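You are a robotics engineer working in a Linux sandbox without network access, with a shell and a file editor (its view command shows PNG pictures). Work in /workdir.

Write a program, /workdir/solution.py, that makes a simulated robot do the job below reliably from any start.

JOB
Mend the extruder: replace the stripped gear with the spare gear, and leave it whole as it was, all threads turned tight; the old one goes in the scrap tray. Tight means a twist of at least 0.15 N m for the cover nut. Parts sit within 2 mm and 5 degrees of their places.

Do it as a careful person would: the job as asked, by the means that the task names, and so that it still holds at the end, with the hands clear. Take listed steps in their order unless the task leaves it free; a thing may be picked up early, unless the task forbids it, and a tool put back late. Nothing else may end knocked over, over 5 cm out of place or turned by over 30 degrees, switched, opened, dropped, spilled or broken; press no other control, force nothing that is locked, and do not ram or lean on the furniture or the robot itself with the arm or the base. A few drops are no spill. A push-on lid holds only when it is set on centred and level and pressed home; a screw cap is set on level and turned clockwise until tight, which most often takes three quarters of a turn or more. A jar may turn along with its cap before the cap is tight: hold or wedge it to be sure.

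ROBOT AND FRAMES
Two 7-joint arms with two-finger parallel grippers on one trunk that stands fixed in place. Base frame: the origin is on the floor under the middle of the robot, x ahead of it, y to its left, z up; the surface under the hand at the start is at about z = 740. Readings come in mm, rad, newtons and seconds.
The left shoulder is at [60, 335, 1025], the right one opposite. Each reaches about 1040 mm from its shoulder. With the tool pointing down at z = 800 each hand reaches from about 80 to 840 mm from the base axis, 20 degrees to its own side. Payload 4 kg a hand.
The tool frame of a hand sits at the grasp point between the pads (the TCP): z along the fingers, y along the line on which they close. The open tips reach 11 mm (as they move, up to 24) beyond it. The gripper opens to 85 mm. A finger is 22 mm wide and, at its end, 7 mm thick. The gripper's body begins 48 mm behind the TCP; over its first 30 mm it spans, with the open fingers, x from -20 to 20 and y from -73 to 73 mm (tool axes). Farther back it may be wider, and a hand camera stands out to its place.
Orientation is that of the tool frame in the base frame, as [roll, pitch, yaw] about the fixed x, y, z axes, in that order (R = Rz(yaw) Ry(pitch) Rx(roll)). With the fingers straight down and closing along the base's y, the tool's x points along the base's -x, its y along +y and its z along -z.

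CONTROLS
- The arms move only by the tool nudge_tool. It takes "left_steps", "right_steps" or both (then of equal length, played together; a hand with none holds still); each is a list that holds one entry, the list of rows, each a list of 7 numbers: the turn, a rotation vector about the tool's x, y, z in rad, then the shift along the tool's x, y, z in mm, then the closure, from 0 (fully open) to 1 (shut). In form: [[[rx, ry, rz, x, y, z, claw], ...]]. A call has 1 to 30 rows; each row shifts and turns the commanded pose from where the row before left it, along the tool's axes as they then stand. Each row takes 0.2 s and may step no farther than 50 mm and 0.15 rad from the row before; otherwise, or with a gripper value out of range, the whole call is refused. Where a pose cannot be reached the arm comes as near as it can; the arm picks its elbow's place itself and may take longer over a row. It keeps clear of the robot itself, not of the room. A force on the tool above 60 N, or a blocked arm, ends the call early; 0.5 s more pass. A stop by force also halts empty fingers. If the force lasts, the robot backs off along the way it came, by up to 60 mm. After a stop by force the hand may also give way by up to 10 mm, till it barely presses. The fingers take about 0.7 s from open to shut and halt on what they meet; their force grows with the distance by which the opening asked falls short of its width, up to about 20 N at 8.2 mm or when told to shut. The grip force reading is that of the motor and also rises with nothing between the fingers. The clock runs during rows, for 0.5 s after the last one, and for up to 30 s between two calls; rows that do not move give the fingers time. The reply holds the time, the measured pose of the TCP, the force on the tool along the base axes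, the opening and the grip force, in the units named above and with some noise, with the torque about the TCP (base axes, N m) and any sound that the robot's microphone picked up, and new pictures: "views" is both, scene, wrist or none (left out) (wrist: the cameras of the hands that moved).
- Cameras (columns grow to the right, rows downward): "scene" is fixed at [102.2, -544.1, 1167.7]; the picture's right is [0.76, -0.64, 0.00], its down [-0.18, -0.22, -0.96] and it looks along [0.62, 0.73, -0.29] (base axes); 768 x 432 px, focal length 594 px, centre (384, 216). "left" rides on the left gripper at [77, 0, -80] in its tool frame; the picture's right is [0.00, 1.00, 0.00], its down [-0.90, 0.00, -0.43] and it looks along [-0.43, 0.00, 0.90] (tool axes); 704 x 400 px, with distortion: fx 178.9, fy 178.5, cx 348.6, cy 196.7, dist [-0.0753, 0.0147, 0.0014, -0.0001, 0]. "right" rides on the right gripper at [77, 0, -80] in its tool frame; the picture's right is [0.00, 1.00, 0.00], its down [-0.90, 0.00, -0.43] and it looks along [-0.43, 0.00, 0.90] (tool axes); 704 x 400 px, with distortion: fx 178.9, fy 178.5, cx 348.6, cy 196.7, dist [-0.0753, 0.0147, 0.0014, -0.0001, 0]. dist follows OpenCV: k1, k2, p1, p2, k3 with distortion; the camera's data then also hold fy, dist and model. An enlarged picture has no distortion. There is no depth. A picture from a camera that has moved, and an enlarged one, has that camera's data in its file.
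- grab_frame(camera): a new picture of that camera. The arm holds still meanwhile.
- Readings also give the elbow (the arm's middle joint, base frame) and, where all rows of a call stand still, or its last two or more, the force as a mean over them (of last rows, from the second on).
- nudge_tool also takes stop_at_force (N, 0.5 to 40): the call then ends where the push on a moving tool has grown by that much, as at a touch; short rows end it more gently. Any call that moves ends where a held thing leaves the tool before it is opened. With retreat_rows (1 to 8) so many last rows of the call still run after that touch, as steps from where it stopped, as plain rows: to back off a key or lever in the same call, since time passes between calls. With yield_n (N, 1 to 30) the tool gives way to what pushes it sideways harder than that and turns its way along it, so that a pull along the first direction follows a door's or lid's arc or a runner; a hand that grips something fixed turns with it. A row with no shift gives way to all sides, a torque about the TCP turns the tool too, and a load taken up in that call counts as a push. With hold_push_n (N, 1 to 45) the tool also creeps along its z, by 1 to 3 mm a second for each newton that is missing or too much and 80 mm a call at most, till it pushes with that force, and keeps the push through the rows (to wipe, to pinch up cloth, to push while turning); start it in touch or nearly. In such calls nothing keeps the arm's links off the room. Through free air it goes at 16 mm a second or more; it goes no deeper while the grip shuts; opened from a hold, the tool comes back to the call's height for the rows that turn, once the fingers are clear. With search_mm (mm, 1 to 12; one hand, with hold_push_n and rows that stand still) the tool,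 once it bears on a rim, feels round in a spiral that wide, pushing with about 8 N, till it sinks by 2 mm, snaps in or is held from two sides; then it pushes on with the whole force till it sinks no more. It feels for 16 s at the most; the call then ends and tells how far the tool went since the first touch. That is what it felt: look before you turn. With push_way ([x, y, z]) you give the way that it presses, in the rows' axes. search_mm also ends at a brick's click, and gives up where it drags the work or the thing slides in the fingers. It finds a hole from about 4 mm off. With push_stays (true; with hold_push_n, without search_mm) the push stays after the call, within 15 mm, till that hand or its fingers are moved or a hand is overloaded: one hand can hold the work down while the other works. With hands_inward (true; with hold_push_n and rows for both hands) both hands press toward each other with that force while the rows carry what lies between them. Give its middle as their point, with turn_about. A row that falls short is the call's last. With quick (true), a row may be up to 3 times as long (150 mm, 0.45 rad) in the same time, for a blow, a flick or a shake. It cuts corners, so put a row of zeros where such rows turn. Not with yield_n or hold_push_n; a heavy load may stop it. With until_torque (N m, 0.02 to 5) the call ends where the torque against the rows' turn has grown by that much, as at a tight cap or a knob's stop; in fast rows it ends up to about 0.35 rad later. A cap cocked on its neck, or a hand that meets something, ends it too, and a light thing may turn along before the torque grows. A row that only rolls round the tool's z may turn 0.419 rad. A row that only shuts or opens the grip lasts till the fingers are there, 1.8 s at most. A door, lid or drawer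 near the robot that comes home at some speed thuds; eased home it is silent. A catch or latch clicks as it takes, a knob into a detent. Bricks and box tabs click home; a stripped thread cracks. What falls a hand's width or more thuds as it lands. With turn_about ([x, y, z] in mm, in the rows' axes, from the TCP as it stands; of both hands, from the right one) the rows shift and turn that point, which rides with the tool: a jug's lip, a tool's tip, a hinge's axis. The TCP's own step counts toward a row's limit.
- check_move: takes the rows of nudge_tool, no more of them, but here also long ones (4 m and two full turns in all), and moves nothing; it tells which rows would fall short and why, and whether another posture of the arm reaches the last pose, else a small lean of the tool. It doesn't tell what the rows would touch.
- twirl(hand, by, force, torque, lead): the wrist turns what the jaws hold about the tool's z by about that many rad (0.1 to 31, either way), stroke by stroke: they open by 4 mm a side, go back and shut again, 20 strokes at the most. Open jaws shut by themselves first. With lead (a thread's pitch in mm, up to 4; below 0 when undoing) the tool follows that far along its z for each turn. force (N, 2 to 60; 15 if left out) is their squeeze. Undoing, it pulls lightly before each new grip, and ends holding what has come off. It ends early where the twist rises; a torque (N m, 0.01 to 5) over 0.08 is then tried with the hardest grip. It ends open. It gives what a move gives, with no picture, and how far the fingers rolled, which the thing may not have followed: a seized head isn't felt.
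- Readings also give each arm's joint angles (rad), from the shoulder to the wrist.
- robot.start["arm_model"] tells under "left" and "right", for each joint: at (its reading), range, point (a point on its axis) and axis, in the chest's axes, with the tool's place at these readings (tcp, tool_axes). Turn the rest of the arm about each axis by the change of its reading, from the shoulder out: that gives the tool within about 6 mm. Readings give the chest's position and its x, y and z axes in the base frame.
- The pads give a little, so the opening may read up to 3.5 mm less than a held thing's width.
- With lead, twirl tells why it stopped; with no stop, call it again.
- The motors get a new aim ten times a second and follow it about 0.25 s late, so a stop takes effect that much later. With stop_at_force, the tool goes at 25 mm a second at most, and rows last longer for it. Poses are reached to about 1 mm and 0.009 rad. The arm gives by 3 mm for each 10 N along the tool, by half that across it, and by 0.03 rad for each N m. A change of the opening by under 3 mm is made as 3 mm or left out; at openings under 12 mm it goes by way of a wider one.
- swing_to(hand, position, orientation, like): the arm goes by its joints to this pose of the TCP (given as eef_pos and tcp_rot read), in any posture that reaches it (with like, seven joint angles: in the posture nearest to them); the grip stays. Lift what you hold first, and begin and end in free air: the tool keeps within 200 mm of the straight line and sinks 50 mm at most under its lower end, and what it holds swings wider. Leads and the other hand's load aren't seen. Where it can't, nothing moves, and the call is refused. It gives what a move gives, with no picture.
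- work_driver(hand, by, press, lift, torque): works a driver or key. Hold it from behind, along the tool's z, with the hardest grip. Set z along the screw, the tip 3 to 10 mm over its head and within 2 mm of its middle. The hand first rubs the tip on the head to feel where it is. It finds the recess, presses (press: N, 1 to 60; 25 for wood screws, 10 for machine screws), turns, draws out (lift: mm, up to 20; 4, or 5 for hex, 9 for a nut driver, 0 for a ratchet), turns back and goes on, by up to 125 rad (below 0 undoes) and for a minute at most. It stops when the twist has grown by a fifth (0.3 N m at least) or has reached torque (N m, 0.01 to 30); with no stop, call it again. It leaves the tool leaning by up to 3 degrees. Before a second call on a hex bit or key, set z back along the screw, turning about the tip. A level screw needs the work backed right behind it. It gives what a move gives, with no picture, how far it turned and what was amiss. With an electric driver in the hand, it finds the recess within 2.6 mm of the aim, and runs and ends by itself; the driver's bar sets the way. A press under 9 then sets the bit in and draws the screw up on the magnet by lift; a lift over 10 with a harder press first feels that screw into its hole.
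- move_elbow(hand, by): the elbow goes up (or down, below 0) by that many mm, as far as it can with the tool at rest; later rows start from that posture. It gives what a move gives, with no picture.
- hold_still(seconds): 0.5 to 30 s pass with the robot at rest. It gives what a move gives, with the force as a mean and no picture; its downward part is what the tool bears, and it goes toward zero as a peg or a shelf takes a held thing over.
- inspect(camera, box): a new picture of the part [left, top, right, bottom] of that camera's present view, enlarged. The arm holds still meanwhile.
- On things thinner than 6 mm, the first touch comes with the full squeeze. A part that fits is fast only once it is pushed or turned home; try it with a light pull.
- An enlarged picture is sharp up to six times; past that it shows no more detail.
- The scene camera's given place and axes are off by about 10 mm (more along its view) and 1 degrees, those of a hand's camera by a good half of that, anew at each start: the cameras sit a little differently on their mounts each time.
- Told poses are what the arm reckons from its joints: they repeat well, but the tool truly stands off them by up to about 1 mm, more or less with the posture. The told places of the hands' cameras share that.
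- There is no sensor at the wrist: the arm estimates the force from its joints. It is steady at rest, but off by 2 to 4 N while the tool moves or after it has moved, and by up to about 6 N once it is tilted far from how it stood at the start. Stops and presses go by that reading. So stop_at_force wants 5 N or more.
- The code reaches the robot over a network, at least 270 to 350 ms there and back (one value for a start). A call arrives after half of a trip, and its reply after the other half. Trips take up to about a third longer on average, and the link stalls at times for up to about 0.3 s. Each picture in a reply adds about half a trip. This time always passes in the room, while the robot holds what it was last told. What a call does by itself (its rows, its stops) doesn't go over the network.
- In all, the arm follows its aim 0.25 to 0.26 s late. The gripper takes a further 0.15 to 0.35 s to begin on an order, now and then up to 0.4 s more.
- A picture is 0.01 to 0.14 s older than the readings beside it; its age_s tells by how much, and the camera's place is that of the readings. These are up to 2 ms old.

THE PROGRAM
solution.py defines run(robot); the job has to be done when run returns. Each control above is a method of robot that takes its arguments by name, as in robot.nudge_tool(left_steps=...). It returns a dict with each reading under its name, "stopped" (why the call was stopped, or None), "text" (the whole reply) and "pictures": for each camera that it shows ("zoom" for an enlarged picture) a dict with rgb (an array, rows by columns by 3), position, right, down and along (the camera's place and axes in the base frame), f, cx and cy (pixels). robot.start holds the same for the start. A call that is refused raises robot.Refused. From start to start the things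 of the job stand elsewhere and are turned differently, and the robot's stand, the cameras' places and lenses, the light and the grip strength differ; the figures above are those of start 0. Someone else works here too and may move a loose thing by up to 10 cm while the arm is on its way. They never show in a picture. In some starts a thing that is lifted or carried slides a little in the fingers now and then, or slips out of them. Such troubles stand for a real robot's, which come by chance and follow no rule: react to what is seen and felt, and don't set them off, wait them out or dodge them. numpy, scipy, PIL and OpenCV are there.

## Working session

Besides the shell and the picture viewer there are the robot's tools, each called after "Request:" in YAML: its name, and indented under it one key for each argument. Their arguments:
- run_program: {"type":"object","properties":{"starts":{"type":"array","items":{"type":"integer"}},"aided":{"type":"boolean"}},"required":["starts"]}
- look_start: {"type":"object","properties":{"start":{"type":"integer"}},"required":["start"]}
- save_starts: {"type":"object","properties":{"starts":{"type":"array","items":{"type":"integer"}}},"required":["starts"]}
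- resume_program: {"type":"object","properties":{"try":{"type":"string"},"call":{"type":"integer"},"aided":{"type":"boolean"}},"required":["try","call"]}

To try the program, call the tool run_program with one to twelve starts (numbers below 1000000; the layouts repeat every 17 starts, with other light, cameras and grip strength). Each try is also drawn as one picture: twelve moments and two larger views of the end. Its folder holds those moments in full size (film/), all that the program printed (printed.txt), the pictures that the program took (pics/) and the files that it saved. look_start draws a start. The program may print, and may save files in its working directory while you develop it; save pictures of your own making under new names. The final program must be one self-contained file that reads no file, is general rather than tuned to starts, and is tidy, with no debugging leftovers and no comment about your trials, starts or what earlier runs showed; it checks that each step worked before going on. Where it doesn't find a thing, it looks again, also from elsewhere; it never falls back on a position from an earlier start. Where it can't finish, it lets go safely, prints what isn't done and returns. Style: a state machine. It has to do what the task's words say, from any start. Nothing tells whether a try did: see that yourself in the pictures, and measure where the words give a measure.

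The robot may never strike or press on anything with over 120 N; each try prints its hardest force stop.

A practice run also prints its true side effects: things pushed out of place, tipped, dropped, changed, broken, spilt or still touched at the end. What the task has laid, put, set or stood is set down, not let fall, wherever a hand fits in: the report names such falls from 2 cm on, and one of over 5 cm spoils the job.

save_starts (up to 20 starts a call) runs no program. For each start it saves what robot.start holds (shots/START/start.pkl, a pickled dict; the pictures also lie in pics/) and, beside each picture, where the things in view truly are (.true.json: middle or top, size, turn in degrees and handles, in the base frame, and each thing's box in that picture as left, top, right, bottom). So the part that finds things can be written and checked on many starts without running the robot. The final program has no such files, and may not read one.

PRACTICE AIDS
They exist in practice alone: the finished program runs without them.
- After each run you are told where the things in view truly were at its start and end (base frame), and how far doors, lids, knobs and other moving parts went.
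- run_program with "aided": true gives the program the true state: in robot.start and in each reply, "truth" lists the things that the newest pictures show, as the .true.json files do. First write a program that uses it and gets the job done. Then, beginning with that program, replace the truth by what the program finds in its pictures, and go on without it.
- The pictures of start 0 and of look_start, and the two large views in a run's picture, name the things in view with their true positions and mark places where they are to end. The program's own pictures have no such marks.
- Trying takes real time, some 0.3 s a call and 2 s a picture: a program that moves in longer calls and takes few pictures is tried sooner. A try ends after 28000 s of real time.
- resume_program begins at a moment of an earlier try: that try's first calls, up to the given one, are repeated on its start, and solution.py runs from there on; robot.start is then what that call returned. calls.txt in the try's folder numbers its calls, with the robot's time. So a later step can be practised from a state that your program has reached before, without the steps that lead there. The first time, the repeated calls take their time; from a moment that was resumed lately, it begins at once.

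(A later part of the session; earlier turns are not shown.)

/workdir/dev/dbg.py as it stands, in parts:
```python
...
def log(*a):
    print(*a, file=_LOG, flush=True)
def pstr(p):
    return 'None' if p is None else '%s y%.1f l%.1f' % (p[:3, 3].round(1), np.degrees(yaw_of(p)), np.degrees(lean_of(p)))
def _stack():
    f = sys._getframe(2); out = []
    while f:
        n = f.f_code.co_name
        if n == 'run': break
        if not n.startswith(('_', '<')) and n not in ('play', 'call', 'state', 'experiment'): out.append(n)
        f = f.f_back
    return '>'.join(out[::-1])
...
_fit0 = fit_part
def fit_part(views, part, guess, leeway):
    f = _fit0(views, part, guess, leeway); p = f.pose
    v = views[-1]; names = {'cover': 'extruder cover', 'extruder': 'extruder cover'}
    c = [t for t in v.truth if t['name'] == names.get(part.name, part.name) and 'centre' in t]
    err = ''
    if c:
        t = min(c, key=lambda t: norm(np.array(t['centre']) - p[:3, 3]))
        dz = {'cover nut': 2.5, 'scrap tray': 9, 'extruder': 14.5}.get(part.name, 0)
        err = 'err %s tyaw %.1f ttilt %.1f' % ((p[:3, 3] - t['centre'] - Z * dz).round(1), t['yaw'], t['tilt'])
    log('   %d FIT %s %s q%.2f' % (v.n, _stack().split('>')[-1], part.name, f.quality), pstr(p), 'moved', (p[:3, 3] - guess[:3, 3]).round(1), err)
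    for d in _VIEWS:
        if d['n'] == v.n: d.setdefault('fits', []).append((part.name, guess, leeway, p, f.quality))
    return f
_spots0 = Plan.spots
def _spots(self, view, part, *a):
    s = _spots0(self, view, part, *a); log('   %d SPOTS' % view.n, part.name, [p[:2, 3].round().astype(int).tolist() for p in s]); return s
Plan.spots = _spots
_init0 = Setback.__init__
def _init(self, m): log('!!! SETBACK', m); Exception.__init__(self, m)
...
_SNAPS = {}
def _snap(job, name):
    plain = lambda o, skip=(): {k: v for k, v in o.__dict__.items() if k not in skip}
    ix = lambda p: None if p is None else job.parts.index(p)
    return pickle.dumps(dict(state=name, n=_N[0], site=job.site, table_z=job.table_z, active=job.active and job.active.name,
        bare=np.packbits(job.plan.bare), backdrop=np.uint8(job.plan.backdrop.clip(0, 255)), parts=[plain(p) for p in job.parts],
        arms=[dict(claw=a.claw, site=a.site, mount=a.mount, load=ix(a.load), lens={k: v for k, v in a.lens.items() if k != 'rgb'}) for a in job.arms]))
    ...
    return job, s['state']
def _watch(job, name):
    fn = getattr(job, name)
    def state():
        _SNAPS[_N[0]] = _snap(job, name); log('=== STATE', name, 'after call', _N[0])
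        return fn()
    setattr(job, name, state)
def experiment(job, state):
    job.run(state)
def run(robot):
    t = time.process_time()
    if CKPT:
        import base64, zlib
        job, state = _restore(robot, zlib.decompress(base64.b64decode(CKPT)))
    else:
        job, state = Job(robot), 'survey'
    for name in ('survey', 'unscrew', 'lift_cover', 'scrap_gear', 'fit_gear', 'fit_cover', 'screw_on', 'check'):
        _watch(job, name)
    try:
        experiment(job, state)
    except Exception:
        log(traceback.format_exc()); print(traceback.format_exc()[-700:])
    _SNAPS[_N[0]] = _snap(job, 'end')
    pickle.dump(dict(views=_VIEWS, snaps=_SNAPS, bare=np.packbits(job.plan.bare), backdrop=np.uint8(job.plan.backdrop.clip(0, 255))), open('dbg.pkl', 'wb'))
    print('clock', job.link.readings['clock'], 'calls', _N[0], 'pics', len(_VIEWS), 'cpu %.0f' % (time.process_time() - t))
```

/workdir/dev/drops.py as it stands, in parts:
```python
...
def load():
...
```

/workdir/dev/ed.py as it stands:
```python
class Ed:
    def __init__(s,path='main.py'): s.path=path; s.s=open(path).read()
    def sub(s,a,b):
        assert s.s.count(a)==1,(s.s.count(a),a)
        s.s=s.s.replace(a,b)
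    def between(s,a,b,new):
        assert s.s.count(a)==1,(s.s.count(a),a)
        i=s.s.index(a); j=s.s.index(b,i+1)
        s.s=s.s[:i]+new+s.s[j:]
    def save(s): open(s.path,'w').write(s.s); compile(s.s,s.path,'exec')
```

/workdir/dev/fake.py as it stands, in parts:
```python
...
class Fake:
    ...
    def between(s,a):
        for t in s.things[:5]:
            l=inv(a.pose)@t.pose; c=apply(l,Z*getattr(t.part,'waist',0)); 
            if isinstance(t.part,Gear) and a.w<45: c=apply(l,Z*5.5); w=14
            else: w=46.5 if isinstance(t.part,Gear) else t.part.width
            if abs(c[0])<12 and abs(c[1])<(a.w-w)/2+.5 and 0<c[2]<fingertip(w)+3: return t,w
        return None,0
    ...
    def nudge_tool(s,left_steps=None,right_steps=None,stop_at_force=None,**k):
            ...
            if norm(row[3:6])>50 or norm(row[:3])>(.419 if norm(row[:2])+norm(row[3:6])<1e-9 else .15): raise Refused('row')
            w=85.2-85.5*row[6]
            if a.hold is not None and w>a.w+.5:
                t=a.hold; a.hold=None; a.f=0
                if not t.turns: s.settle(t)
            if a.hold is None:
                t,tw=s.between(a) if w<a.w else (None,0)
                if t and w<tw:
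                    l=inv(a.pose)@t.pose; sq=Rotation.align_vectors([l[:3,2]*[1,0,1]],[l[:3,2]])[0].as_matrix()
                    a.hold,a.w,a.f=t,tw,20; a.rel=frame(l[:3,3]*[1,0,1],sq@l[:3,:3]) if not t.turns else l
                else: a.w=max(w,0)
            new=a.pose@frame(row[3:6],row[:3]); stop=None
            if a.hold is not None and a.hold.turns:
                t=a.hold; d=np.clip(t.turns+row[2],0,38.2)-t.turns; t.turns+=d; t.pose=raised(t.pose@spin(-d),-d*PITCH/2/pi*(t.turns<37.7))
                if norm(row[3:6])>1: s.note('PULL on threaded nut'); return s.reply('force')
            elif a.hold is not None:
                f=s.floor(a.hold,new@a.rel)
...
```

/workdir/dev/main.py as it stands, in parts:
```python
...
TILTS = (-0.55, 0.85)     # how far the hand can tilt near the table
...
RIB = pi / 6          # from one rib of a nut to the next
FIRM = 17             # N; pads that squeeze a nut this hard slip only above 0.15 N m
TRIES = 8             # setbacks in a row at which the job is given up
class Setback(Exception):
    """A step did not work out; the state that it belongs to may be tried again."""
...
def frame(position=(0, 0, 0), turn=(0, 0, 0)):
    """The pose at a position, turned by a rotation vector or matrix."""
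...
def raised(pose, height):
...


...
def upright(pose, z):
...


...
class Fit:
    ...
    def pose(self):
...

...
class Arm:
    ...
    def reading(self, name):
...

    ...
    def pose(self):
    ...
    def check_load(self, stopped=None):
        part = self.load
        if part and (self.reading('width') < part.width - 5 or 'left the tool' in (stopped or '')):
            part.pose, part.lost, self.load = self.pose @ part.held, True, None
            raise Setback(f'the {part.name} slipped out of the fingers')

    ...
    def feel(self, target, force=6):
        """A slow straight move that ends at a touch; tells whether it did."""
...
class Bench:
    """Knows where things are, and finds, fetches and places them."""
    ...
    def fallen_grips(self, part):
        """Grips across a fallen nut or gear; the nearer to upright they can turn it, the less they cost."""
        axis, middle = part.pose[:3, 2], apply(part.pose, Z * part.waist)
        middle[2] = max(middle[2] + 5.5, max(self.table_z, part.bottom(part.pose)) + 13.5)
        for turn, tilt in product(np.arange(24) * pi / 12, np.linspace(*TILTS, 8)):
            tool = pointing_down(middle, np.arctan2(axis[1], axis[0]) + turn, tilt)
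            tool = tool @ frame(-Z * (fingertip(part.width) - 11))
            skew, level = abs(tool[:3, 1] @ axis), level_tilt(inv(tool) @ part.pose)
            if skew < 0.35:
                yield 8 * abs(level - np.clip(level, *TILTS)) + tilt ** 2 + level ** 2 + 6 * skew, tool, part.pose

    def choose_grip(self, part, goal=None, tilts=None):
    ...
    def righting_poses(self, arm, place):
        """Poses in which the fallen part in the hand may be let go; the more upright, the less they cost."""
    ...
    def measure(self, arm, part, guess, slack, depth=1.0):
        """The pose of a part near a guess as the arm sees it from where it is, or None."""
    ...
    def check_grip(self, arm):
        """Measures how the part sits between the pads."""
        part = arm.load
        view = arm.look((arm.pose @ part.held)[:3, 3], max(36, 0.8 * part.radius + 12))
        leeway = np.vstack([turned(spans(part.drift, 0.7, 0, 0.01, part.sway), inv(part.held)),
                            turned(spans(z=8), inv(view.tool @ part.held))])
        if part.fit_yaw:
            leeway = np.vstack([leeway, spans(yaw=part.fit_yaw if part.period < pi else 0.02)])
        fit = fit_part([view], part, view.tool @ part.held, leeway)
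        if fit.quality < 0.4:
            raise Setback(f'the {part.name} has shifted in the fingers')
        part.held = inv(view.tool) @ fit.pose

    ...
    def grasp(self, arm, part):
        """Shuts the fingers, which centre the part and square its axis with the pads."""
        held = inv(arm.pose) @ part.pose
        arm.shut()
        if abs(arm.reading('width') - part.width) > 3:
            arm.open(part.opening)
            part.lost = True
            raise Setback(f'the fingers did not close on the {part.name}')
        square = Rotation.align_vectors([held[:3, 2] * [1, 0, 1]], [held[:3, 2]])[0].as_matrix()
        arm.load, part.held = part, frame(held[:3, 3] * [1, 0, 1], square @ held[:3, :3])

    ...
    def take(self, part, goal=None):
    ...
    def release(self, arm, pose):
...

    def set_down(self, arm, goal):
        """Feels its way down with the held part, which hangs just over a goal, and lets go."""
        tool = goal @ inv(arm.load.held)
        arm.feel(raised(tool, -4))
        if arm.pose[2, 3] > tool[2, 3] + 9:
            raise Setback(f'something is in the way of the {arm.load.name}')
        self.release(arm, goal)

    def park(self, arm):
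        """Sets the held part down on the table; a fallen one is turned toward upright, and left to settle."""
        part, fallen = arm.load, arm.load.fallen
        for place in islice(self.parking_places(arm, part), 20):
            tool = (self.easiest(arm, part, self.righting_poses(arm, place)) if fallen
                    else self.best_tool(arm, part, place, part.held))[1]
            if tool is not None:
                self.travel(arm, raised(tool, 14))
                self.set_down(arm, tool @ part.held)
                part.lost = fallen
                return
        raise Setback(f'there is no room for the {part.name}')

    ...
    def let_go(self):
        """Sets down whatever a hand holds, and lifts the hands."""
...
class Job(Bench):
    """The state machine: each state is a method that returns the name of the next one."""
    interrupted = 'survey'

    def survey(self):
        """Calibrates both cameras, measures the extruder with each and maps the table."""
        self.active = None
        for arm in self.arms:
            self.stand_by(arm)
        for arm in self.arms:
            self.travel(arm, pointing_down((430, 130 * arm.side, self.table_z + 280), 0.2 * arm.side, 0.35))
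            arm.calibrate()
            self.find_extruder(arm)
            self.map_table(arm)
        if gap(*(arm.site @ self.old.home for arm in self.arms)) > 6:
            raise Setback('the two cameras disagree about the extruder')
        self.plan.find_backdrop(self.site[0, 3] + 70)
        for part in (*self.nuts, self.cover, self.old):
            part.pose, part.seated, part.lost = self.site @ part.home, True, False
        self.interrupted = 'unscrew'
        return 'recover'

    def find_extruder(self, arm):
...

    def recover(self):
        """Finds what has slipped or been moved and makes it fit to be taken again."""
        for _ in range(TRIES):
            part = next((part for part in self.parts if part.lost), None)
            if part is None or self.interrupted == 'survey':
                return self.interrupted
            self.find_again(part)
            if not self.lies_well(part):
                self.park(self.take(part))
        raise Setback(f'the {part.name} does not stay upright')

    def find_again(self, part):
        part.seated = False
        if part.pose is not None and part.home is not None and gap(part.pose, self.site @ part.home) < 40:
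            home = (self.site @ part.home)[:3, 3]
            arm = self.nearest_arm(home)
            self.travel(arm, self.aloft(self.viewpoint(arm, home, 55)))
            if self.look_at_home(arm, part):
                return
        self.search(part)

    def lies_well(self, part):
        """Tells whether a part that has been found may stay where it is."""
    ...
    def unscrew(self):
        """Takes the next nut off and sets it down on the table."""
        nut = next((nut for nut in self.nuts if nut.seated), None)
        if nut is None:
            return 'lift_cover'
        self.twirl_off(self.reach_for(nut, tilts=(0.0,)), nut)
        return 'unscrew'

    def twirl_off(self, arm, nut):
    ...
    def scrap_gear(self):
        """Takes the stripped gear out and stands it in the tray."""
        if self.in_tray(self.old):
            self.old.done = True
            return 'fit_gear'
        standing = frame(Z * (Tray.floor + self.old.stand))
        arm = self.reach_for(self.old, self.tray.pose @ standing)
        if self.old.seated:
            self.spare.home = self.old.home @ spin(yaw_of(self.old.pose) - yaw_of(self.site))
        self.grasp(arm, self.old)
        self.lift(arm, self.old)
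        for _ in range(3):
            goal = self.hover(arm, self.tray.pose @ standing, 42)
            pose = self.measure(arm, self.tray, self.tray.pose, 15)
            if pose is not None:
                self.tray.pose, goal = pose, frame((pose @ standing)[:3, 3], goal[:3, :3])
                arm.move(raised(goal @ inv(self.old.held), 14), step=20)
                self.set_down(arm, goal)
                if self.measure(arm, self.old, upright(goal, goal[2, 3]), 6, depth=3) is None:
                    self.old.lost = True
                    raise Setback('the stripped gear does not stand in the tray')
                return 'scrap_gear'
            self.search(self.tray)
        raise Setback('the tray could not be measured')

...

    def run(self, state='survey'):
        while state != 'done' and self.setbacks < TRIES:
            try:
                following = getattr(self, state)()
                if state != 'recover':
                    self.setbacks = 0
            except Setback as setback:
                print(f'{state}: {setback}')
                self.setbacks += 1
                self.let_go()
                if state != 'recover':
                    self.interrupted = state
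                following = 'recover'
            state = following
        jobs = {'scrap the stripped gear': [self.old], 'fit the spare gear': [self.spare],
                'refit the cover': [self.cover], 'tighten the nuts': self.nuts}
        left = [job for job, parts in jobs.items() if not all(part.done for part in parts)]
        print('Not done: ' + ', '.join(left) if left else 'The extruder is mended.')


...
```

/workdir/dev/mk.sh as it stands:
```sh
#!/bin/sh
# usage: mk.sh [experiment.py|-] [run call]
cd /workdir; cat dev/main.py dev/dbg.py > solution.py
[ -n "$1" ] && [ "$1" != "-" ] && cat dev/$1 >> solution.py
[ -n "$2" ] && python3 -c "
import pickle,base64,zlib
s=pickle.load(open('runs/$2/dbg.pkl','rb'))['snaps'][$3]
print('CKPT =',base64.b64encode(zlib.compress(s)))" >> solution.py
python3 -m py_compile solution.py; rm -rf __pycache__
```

```bash
cd /workdir/dev; python3 - <<'EOF'
from ed import Ed
e=Ed()
e.sub("self.reading('width') < part.width - 5 or","self.reading('width') < EMPTY or")
e.sub("FIRM = 17 ","EMPTY = 9             # shut fingers that are nearer than this hold no part\nFIRM = 17 ")
e.sub("""            if skew < 0.35:
                yield 8 * abs(level - np.clip(level, *TILTS)) + tilt ** 2 + level ** 2 + 6 * skew, tool, part.pose
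""","""            righting = 8 * abs(level - np.clip(level, *TILTS)) + level ** 2 + 6 * skew if skew < 0.35 else 40
            yield righting + tilt ** 2, tool, part.pose
""")
e.sub("        if abs(arm.reading('width') - part.width) > 3:\n","        if arm.reading('width') < EMPTY or abs(arm.reading('width') - part.width) > 3 and not part.fallen:\n")
e.between("    def set_down(self, arm, goal):","    def park(",'''    def set_down(self, arm, goal):
        """Feels its way down with the held part, which hangs just over a goal, lets go and sees it stand."""
        part, tool = arm.load, goal @ inv(arm.load.held)
        arm.feel(raised(tool, -4))
        if arm.pose[2, 3] > tool[2, 3] + 9:
            raise Setback(f'something is in the way of the {part.name}')
        part.lost, fallen = True, part.fallen
        self.release(arm, goal)
        if not fallen:
            if self.measure(arm, part, upright(goal, goal[2, 3]), 6, depth=3) is None:
                raise Setback(f'the {part.name} does not stand where it was set down')
            part.lost = False

''')
e.sub("        part, fallen = arm.load, arm.load.fallen\n","        part = arm.load\n")
e.sub("self.righting_poses(arm, place)) if fallen\n","self.righting_poses(arm, place)) if part.fallen\n")
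e.sub("                part.lost = fallen\n","")
e.sub("""                if self.measure(arm, self.old, upright(goal, goal[2, 3]), 6, depth=3) is None:
                    self.old.lost = True
                    raise Setback('the stripped gear does not stand in the tray')
""","")
e.sub("    interrupted = 'survey'\n","")
e.sub("""        self.interrupted = 'unscrew'
        return 'recover'
""","""        return 'unscrew'
""")
e.between("    def recover(self):","    def find_again(",'''    def recover(self):
        """Finds what has slipped or been moved and makes it fit to be taken again."""
        for _ in range(TRIES):
            part = next((part for part in self.parts if part.lost), None)
            if part is None:
                return
            self.find_again(part)
            if not self.lies_well(part):
                part.lost = True
                self.park(self.take(part))
        raise Setback(f'the {part.name} does not stay upright')

''')
e.between("    def run(self, state='survey'):","        jobs = {","""    def run(self, state='survey'):
        while state != 'done' and self.setbacks < TRIES:
            try:
                if state != 'survey':
                    self.recover()
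                state, self.setbacks = getattr(self, state)(), 0
            except Setback as setback:
                print(f'{state}: {setback}')
                self.setbacks += 1
                self.let_go()
""")
e.save()
e=Ed('dbg.py')
e.sub("'fit_cover', 'screw_on', 'check')","'fit_cover', 'screw_on', 'withdraw')")
e.sub("    f = _fit0(views, part, guess, leeway); p = f.pose\n","""    f = _fit0(views, part, guess, leeway)
    if 'fit_anyhow' in _stack() or _stack().endswith('examine>fit_freely'): return f
    return _logfit(views, part, guess, leeway, f, _stack().split('>')[-1])
_any0 = fit_anyhow
def fit_anyhow(view, part, point, depth):
    fits = _any0(view, part, point, depth); f = max(fits, key=lambda f: f.quality); _logfit([view], part, f.guess, f.leeway, f, 'anyhow'); return fits
_ex0 = Bench.examine
def _ex(self, part, point):
    ok = _ex0(self, part, point); log('   EXAMINE', part.name, ok, pstr(part.pose), 'up %.2f' % part.pose[2, 2] if ok else ''); return ok
Bench.examine = _ex
_sn0 = Job.see_nut
def _sn(self, arm, nut):
    h, r = _sn0(self, arm, nut); log('   NUT height %.1f ribs %.1f' % (h, np.degrees(r) / 12)); return h, r
Job.see_nut = _sn
def _logfit(views, part, guess, leeway, f, where):
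    p = f.pose
""")
e.sub("(v.n, _stack().split('>')[-1], part.name, f.quality)","(v.n, where, part.name, f.quality)")
e.sub("""def _watch(job, name):
    fn = getattr(job, name)
    def state():
        _SNAPS[_N[0]] = _snap(job, name); log('=== STATE', name, 'after call', _N[0])
        return fn()
    setattr(job, name, state)""","""def _watch(job, name):
    fn = getattr(job, name)
    def state():
        job.next = name; _SNAPS[_N[0]] = _snap(job, name); log('=== STATE', name, 'after call', _N[0])
        job.next = fn(); return job.next
    setattr(job, name, state)
_rec0 = Job.recover
def recover(self):
    if any(p.lost for p in self.parts): _SNAPS[_N[0]] = _snap(self, getattr(self, 'next', 'unscrew')); log('=== RECOVER after call', _N[0])
    _rec0(self)
Job.recover = recover""")
e.sub("            if not n.startswith" if False else "if not n.startswith(('_', '<')) and n not in ('play', 'call', 'state', 'experiment'): out.append(n)","if not n.startswith(('_', '<')) and n not in ('play', 'call', 'state', 'experiment') and n not in out[-1:]: out.append(n)")
e.save()
e=Ed('fake.py')
e.sub("l=inv(a.pose)@t.pose; sq=","l=inv(a.pose)@t.pose@frame(turn=X*1e-3+Y*1e-3); sq=")
e.save()
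EOF
python3 fake.py 0 q; (python3 fake.py 3 q $(seq 20 119) > f1.txt & python3 fake.py 3 q $(seq 120 219) > f2.txt; wait); cat f1.txt f2.txt | grep -v "slipped out" | cut -c1-150 | head -100
```

```text
seed 27 layout 8 FAILED calls 173 clock 755 cpu 1
     114 SLIP cover tilt 0 at [-20.  79.   5.] @lift_cover>park>travel>move
     172 >> fit_cover: no hand can get at the cover @
     173 >> Not done: refit the cover, tighten the nuts @
seed 63 layout 3 OK calls 431 clock 1498 cpu 2
     197 REACH 729 @fit_gear>put_home>take>lift>rise>move
seed 105 layout 6 FAILED calls 222 clock 828 cpu 1
     165 SLIP spare tilt 0 at [-156.    3.   19.] @fit_gear>put_home>insert>hover>travel>move
     196 SLIP home spare @fit_gear>put_home>insert>hover>travel>move
     214 SLIP cover tilt 0 at [-57.  78.   5.] @fit_cover>put_home>insert>hover>travel>move
     222 >> fit_cover: no hand can get at the cover @
     222 >> Not done: refit the cover, tighten the nuts @
seed 128 layout 12 FAILED calls 187 clock 776 cpu 1
     92 SLIP nut tilt 0 at [116. 157.  10.] @unscrew>twirl_off>park>set_down>feel
     126 SLIP cover tilt 0 at [-63.  76.   5.] @lift_cover>park>travel>move
     186 >> fit_cover: no hand can get at the cover @
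     187 >> Not done: refit the cover, tighten the nuts @
seed 183 layout 3 OK calls 447 clock 1527 cpu 2
     198 REACH 729 @fit_gear>put_home>take>reach_for>travel>move
     198 REACH 729 @fit_gear>put_home>take>reach_for>travel>move
seed 184 layout 4 OK calls 395 clock 1509 cpu 1
     200 REACH 729 @scrap_gear>hover>travel>move
seed 191 layout 1 FAILED calls 204 clock 798 cpu 1
     91 SLIP nut tilt 0 at [ 48. 182.  10.] @unscrew>twirl_off>park>travel>move
     123 SLIP home cover @lift_cover>take>lift>feel
     144 SLIP cover tilt 0 at [-22.  89.   5.] @lift_cover>park>travel>move
     203 >> fit_cover: no hand can get at the cover @
     204 >> Not done: refit the cover, tighten the nuts @
```

```bash
cd /workdir/dev; cp main.py main_v3.py; ./mk.sh -
```

```text
(no output)
```

Request:
run_program:
  starts: [1,3,4,6,8,9]
  aided: true

```text
start 1: the program ran to its end; ended at 1239 s after 349 calls; force stops 0; side effects: none; picture: runs/021_start1/film.png
truly, at the start (base frame, mm): spare gear middle [605.0, -215.0, 759.0], turned 43.0 degrees; extruder cover middle [581.0, -76.0, 825.0], turned -90.0 degrees; cover nut middle [581.0, -31.0, 837.0], turned -90.0 degrees; cover nut middle [581.0, -121.0, 837.0], turned -90.0 degrees; stripped gear middle [581.0, -86.0, 808.0], turned -84.0 degrees; scrap tray top [561.0, 58.0, 744.0], turned 88.0 degrees; scrap tray middle [561.0, 58.0, 749.0], turned -92.0 degrees; yellow fuse middle [555.0, -374.0, 756.0], turned -90.0 degrees; extruder leaflet middle [813.0, 52.0, 873.0], turned -83.0 degrees; blue motor driver middle [607.0, -374.0, 759.0], turned -90.0 degrees; red fuse middle [555.0, -419.0, 756.0], turned -90.0 degrees
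truly, at the end (base frame, mm): spare gear middle [581.0, -86.0, 808.0], turned 24.0 degrees; extruder cover middle [581.0, -76.0, 825.0], turned -90.0 degrees; cover nut middle [581.0, -31.0, 837.0], turned -124.0 degrees; cover nut middle [581.0, -121.0, 837.0], turned -126.0 degrees; stripped gear middle [560.0, 58.0, 763.0], turned -99.0 degrees; scrap tray top [561.0, 58.0, 744.0], turned 88.0 degrees; yellow fuse middle [555.0, -374.0, 756.0], turned -90.0 degrees; red fuse middle [555.0, -419.0, 756.0], turned -90.0 degrees; blue motor driver middle [607.0, -374.0, 759.0], turned -90.0 degrees; wireless module middle [555.0, -464.0, 754.0], turned -90.0 degrees; gold motor driver middle [607.0, -419.0, 759.0], turned -90.0 degrees; blue motor driver middle [607.0, -464.0, 759.0], turned -90.0 degrees; blue motor driver middle [607.0, -509.0, 759.0], turned -90.0 degrees; scrap tray middle [561.0, 58.0, 749.0], turned -92.0 degrees
The extruder is mended.
clock 1238.6 calls 349 pics 66 cpu 19

start 3: the program ran to its end; ended at 1341 s after 425 calls; force stops 0; side effects: none; picture: runs/021_start3/film.png
truly, at the start (base frame, mm): spare gear middle [665.0, 32.0, 759.0], turned -109.0 degrees; extruder cover middle [681.0, -76.0, 825.0], turned -90.0 degrees; cover nut middle [681.0, -31.0, 837.0], turned -90.0 degrees; cover nut middle [681.0, -121.0, 837.0], turned -90.0 degrees; stripped gear middle [681.0, -86.0, 808.0], turned -84.0 degrees; scrap tray top [681.0, 139.0, 744.0], turned 90.0 degrees; scrap tray middle [681.0, 139.0, 749.0], turned -90.0 degrees; yellow fuse middle [655.0, -374.0, 756.0], turned -90.0 degrees
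truly, at the end (base frame, mm): spare gear middle [681.0, -87.0, 808.0], turned -96.0 degrees; extruder cover middle [681.0, -76.0, 825.0], turned -90.0 degrees; cover nut middle [681.0, -31.0, 837.0], turned -127.0 degrees; cover nut middle [681.0, -121.0, 837.0], turned -128.0 degrees; stripped gear middle [681.0, 139.0, 763.0], turned -168.0 degrees; scrap tray top [681.0, 139.0, 744.0], turned 90.0 degrees; yellow fuse middle [655.0, -374.0, 756.0], turned -90.0 degrees; red fuse middle [655.0, -419.0, 756.0], turned -90.0 degrees; wireless module middle [655.0, -464.0, 754.0], turned -90.0 degrees; blue motor driver middle [707.0, -374.0, 759.0], turned -90.0 degrees; gold motor driver middle [707.0, -419.0, 759.0], turned -90.0 degrees; scrap tray middle [681.0, 139.0, 749.0], turned -90.0 degrees; blue motor driver middle [707.0, -464.0, 759.0], turned -90.0 degrees
lift_cover: the cover slipped out of the fingers
The extruder is mended.
clock 1340.8 calls 425 pics 102 cpu 36

start 4: the program ran to its end; ended at 1260 s after 364 calls; force stops 0; side effects: none; picture: runs/021_start4/film.png
truly, at the start (base frame, mm): spare gear middle [790.0, -192.0, 759.0], turned 173.0 degrees; extruder cover middle [681.0, -26.0, 825.0], turned -90.0 degrees; cover nut middle [681.0, 19.0, 837.0], turned -90.0 degrees; cover nut middle [681.0, -71.0, 837.0], turned -90.0 degrees; stripped gear middle [681.0, -36.0, 808.0], turned -84.0 degrees; scrap tray top [725.0, 103.0, 744.0], turned -64.0 degrees; scrap tray middle [725.0, 103.0, 749.0], turned 116.0 degrees
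truly, at the end (base frame, mm): spare gear middle [681.0, -36.0, 808.0], turned 144.0 degrees; extruder cover middle [682.0, -26.0, 825.0], turned -90.0 degrees; cover nut middle [681.0, 19.0, 837.0], turned 46.0 degrees; cover nut middle [681.0, -71.0, 837.0], turned -132.0 degrees; stripped gear middle [725.0, 104.0, 763.0], turned -94.0 degrees; scrap tray top [725.0, 103.0, 744.0], turned -64.0 degrees; wireless module middle [655.0, -414.0, 754.0], turned -90.0 degrees; blue motor driver middle [707.0, -324.0, 759.0], turned -90.0 degrees; gold motor driver middle [707.0, -369.0, 759.0], turned -90.0 degrees; blue motor driver middle [707.0, -414.0, 759.0], turned -90.0 degrees; blue motor driver middle [707.0, -459.0, 759.0], turned -90.0 degrees
The extruder is mended.
clock 1259.6 calls 364 pics 68 cpu 18

start 6: the program ran to its end; ended at 1270 s after 388 calls; force stops 0; side effects: none; picture: runs/021_start6/film.png
truly, at the start (base frame, mm): spare gear middle [623.0, -120.0, 759.0], turned 135.0 degrees; extruder cover middle [631.0, -26.0, 825.0], turned -90.0 degrees; cover nut middle [631.0, 19.0, 837.0], turned -90.0 degrees; cover nut middle [631.0, -71.0, 837.0], turned -90.0 degrees; stripped gear middle [631.0, -36.0, 808.0], turned -84.0 degrees; scrap tray top [658.0, 100.0, 744.0], turned 162.0 degrees; scrap tray middle [658.0, 100.0, 749.0], turned -18.0 degrees; yellow fuse middle [605.0, -324.0, 756.0], turned -90.0 degrees; red fuse middle [605.0, -369.0, 756.0], turned -90.0 degrees; blue motor driver middle [657.0, -324.0, 759.0], turned -90.0 degrees; gold motor driver middle [657.0, -369.0, 759.0], turned -90.0 degrees; wireless module middle [605.0, -414.0, 754.0], turned -90.0 degrees
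truly, at the end (base frame, mm): spare gear middle [631.0, -36.0, 808.0], turned -168.0 degrees; extruder cover middle [631.0, -26.0, 825.0], turned -90.0 degrees; cover nut middle [631.0, 19.0, 837.0], turned -122.0 degrees; cover nut middle [631.0, -71.0, 837.0], turned -143.0 degrees; stripped gear middle [658.0, 100.0, 763.0], turned -109.0 degrees; scrap tray top [658.0, 100.0, 744.0], turned 162.0 degrees; yellow fuse middle [605.0, -324.0, 756.0], turned -90.0 degrees; red fuse middle [605.0, -369.0, 756.0], turned -90.0 degrees; wireless module middle [605.0, -414.0, 754.0], turned -90.0 degrees; blue motor driver middle [657.0, -324.0, 759.0], turned -90.0 degrees; gold motor driver middle [657.0, -369.0, 759.0], turned -90.0 degrees; blue motor driver middle [657.0, -414.0, 759.0], turned -90.0 degrees; blue motor driver middle [657.0, -459.0, 759.0], turned -90.0 degrees; scrap tray middle [658.0, 100.0, 749.0], turned -18.0 degrees
screw_on: the fingers did not close on the cover nut
The extruder is mended.
clock 1270.0 calls 388 pics 77 cpu 26

start 8: the program ran to its end; ended at 1550 s after 592 calls; force stops 0; side effects: none; picture: runs/021_start8/film.png
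truly, at the start (base frame, mm): spare gear middle [707.0, 11.0, 759.0], turned -39.0 degrees; extruder cover middle [631.0, -26.0, 825.0], turned -90.0 degrees; cover nut middle [631.0, 19.0, 837.0], turned -90.0 degrees; cover nut middle [631.0, -71.0, 837.0], turned -90.0 degrees; stripped gear middle [631.0, -36.0, 808.0], turned -84.0 degrees; scrap tray top [649.0, 112.0, 744.0], turned 92.0 degrees; yellow fuse middle [605.0, -324.0, 756.0], turned -90.0 degrees; scrap tray middle [649.0, 112.0, 749.0], turned -88.0 degrees; red fuse middle [605.0, -369.0, 756.0], turned -90.0 degrees; blue motor driver middle [657.0, -324.0, 759.0], turned -90.0 degrees; gold motor driver middle [657.0, -369.0, 759.0], turned -90.0 degrees; wireless module middle [605.0, -414.0, 754.0], turned -90.0 degrees
truly, at the end (base frame, mm): spare gear middle [631.0, -36.0, 808.0], turned -12.0 degrees; extruder cover middle [631.0, -27.0, 825.0], turned -90.0 degrees; cover nut middle [631.0, 19.0, 837.0], turned -111.0 degrees; cover nut middle [631.0, -71.0, 837.0], turned -109.0 degrees; stripped gear middle [649.0, 112.0, 763.0], turned -106.0 degrees; scrap tray top [649.0, 112.0, 744.0], turned 92.0 degrees; wireless module middle [605.0, -414.0, 754.0], turned -90.0 degrees; blue motor driver middle [657.0, -324.0, 759.0], turned -90.0 degrees; gold motor driver middle [657.0, -369.0, 759.0], turned -90.0 degrees; blue motor driver middle [657.0, -414.0, 759.0], turned -90.0 degrees; blue motor driver middle [657.0, -459.0, 759.0], turned -90.0 degrees; scrap tray middle [649.0, 112.0, 749.0], turned -88.0 degrees
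lift_cover: the cover slipped out of the fingers
lift_cover: the cover is nowhere to be seen
fit_cover: the cover cannot be put in place with this grip
screw_on: the cover nut is not where it was
The extruder is mended.
clock 1550.3 calls 592 pics 154 cpu 63

start 9: the program ran to its end; ended at 1219 s after 340 calls; force stops 0; side effects: none; picture: runs/021_start9/film.png
truly, at the start (base frame, mm): spare gear middle [687.0, -120.0, 759.0], turned -24.0 degrees; extruder cover middle [631.0, -26.0, 825.0], turned -90.0 degrees; cover nut middle [631.0, 19.0, 837.0], turned -90.0 degrees; cover nut middle [631.0, -71.0, 837.0], turned -90.0 degrees; stripped gear middle [631.0, -36.0, 808.0], turned -84.0 degrees; scrap tray top [631.0, 189.0, 744.0], turned 90.0 degrees; scrap tray middle [631.0, 189.0, 749.0], turned -90.0 degrees; blue motor driver middle [657.0, -324.0, 759.0], turned -90.0 degrees
truly, at the end (base frame, mm): spare gear middle [631.0, -36.0, 808.0], turned -24.0 degrees; extruder cover middle [632.0, -26.0, 825.0], turned -90.0 degrees; cover nut middle [631.0, 19.0, 837.0], turned -125.0 degrees; cover nut middle [631.0, -71.0, 837.0], turned -124.0 degrees; stripped gear middle [631.0, 188.0, 763.0], turned -108.0 degrees; scrap tray top [631.0, 189.0, 744.0], turned 90.0 degrees; wireless module middle [605.0, -414.0, 754.0], turned -90.0 degrees; blue motor driver middle [657.0, -324.0, 759.0], turned -90.0 degrees; gold motor driver middle [657.0, -369.0, 759.0], turned -90.0 degrees; scrap tray middle [631.0, 189.0, 749.0], turned -90.0 degrees; blue motor driver middle [657.0, -414.0, 759.0], turned -90.0 degrees; blue motor driver middle [657.0, -459.0, 759.0], turned -90.0 degrees
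The extruder is mended.
clock 1218.6 calls 340 pics 65 cpu 18
```

```bash
cd /workdir/dev; for s in 3 6 8; do echo "--- $s"; grep -n "===\|!!!" ../runs/021_start$s/log.txt | cut -d: -f2- | tr '\n' ';' | sed 's/=== //g; s/after call //g; s/STATE //g'; echo; done; for s in 1 4 6 9; do echo "--- $s"; grep "NUT height\|screw_on.*twirl\|STATE screw" ../runs/021_start$s/log.txt | sed -e 's/.*NUT height/h/' -e "s/.*twirl {'by': \([0-9.]\{3,4\}\).*fingers rolled: \([0-9.]*\).*/[tw \1 \2]/" -e 's/ribs/r/' -e 's/=== STATE.*/\n/' | tr '\n' ' '; echo; done
```

```text
--- 3
survey 0;unscrew 55;unscrew 79;unscrew 104;lift_cover 104;!!! SETBACK the cover slipped out of the fingers;RECOVER 124;lift_cover 212;scrap_gear 212;scrap_gear 241;fit_gear 241;fit_cover 268;screw_on 295;screw_on 360;screw_on 424;withdraw 424;
--- 6
survey 0;unscrew 65;unscrew 89;unscrew 114;lift_cover 114;scrap_gear 138;scrap_gear 166;fit_gear 166;fit_cover 193;screw_on 220;!!! SETBACK the fingers did not close on the cover nut;RECOVER 235;screw_on 250;screw_on 323;screw_on 387;withdraw 387;
--- 8
survey 0;unscrew 57;unscrew 81;unscrew 106;lift_cover 106;!!! SETBACK the cover slipped out of the fingers;RECOVER 123;!!! SETBACK the cover is nowhere to be seen;RECOVER 293;lift_cover 296;scrap_gear 319;scrap_gear 346;fit_gear 346;fit_cover 372;!!! SETBACK the cover cannot be put in place with this grip;fit_cover 395;screw_on 421;screw_on 495;!!! SETBACK the cover nut is not where it was;RECOVER 503;screw_on 518;screw_on 591;withdraw 591;
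--- 1
  h 4.7 r 0.4 [tw 31.0 17.977] h 1.8 r -8.5 [tw 19.7 15.882] h -0.1 r 11.5 [tw 3.84 3.84] h -0.4 r 0.4 h -0.4 r 1.5 h -0.3 r -4.8 h -0.3 r -5.4 h -0.7 r -6.7   h 4.4 r 1.7 [tw 31.0 17.802] h 2.1 r 1.8 [tw 19.8 15.708] h -0.4 r 1.0 [tw 4.18 4.189] h -0.5 r 1.5 h -0.3 r 1.4 h -0.1 r -2.1 h -0.4 r -3.7   
--- 4
  h 5.1 r -0.9 [tw 31.0 17.628] h 2.1 r 9.8 [tw 20.0 15.882] h 0.4 r -0.9 [tw 4.18 4.189] h -0.3 r 0.1 h -0.3 r 0.1 h -0.1 r -10.4 h -0.5 r -11.6 h -0.4 r -11.1   h 4.7 r -2.8 [tw 31.0 16.406] h 2.4 r -11.2 [tw 21.2 15.708] h 0.6 r -10.8 [tw 5.58 5.585] h 0.1 r -2.3 h 0.4 r -1.4 h 0.5 r -12.5 h 0.6 r -13.3 h 0.5 r -14.8   
--- 6
    h 4.1 r 8.6 [tw 31.0 17.977] h 2.1 r 2.0 [tw 19.7 15.533] h 0.2 r 13.8 [tw 4.18 4.189] h -0.1 r 14.8 h -0.4 r 14.7 h -0.3 r 8.1 h -0.6 r 7.8 h -0.4 r 6.5   h 5.0 r -0.2 [tw 31.0 17.279] h 1.7 r 2.3 [tw 20.4 16.057] h -0.1 r 9.4 [tw 4.36 4.363] h -0.3 r 0.5 h -0.0 r 0.3 h -0.3 r -1.8 h -0.6 r -2.7   
--- 9
  h 4.4 r 0.7 [tw 31.0 17.802] h 1.8 r 2.0 [tw 19.8 15.708] h -0.1 r 1.8 [tw 4.18 4.189] h -0.5 r 1.1 h -0.8 r 2.0 h -0.9 r -2.8 h -0.8 r -3.8   h 4.8 r 0.6 [tw 31.0 17.279] h 1.7 r -0.1 [tw 20.4 16.057] h -0.2 r 10.2 [tw 4.36 4.363] h -0.7 r -0.4 h -0.8 r -0.2 h -0.7 r -2.6 h -0.7 r -4.4   
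```

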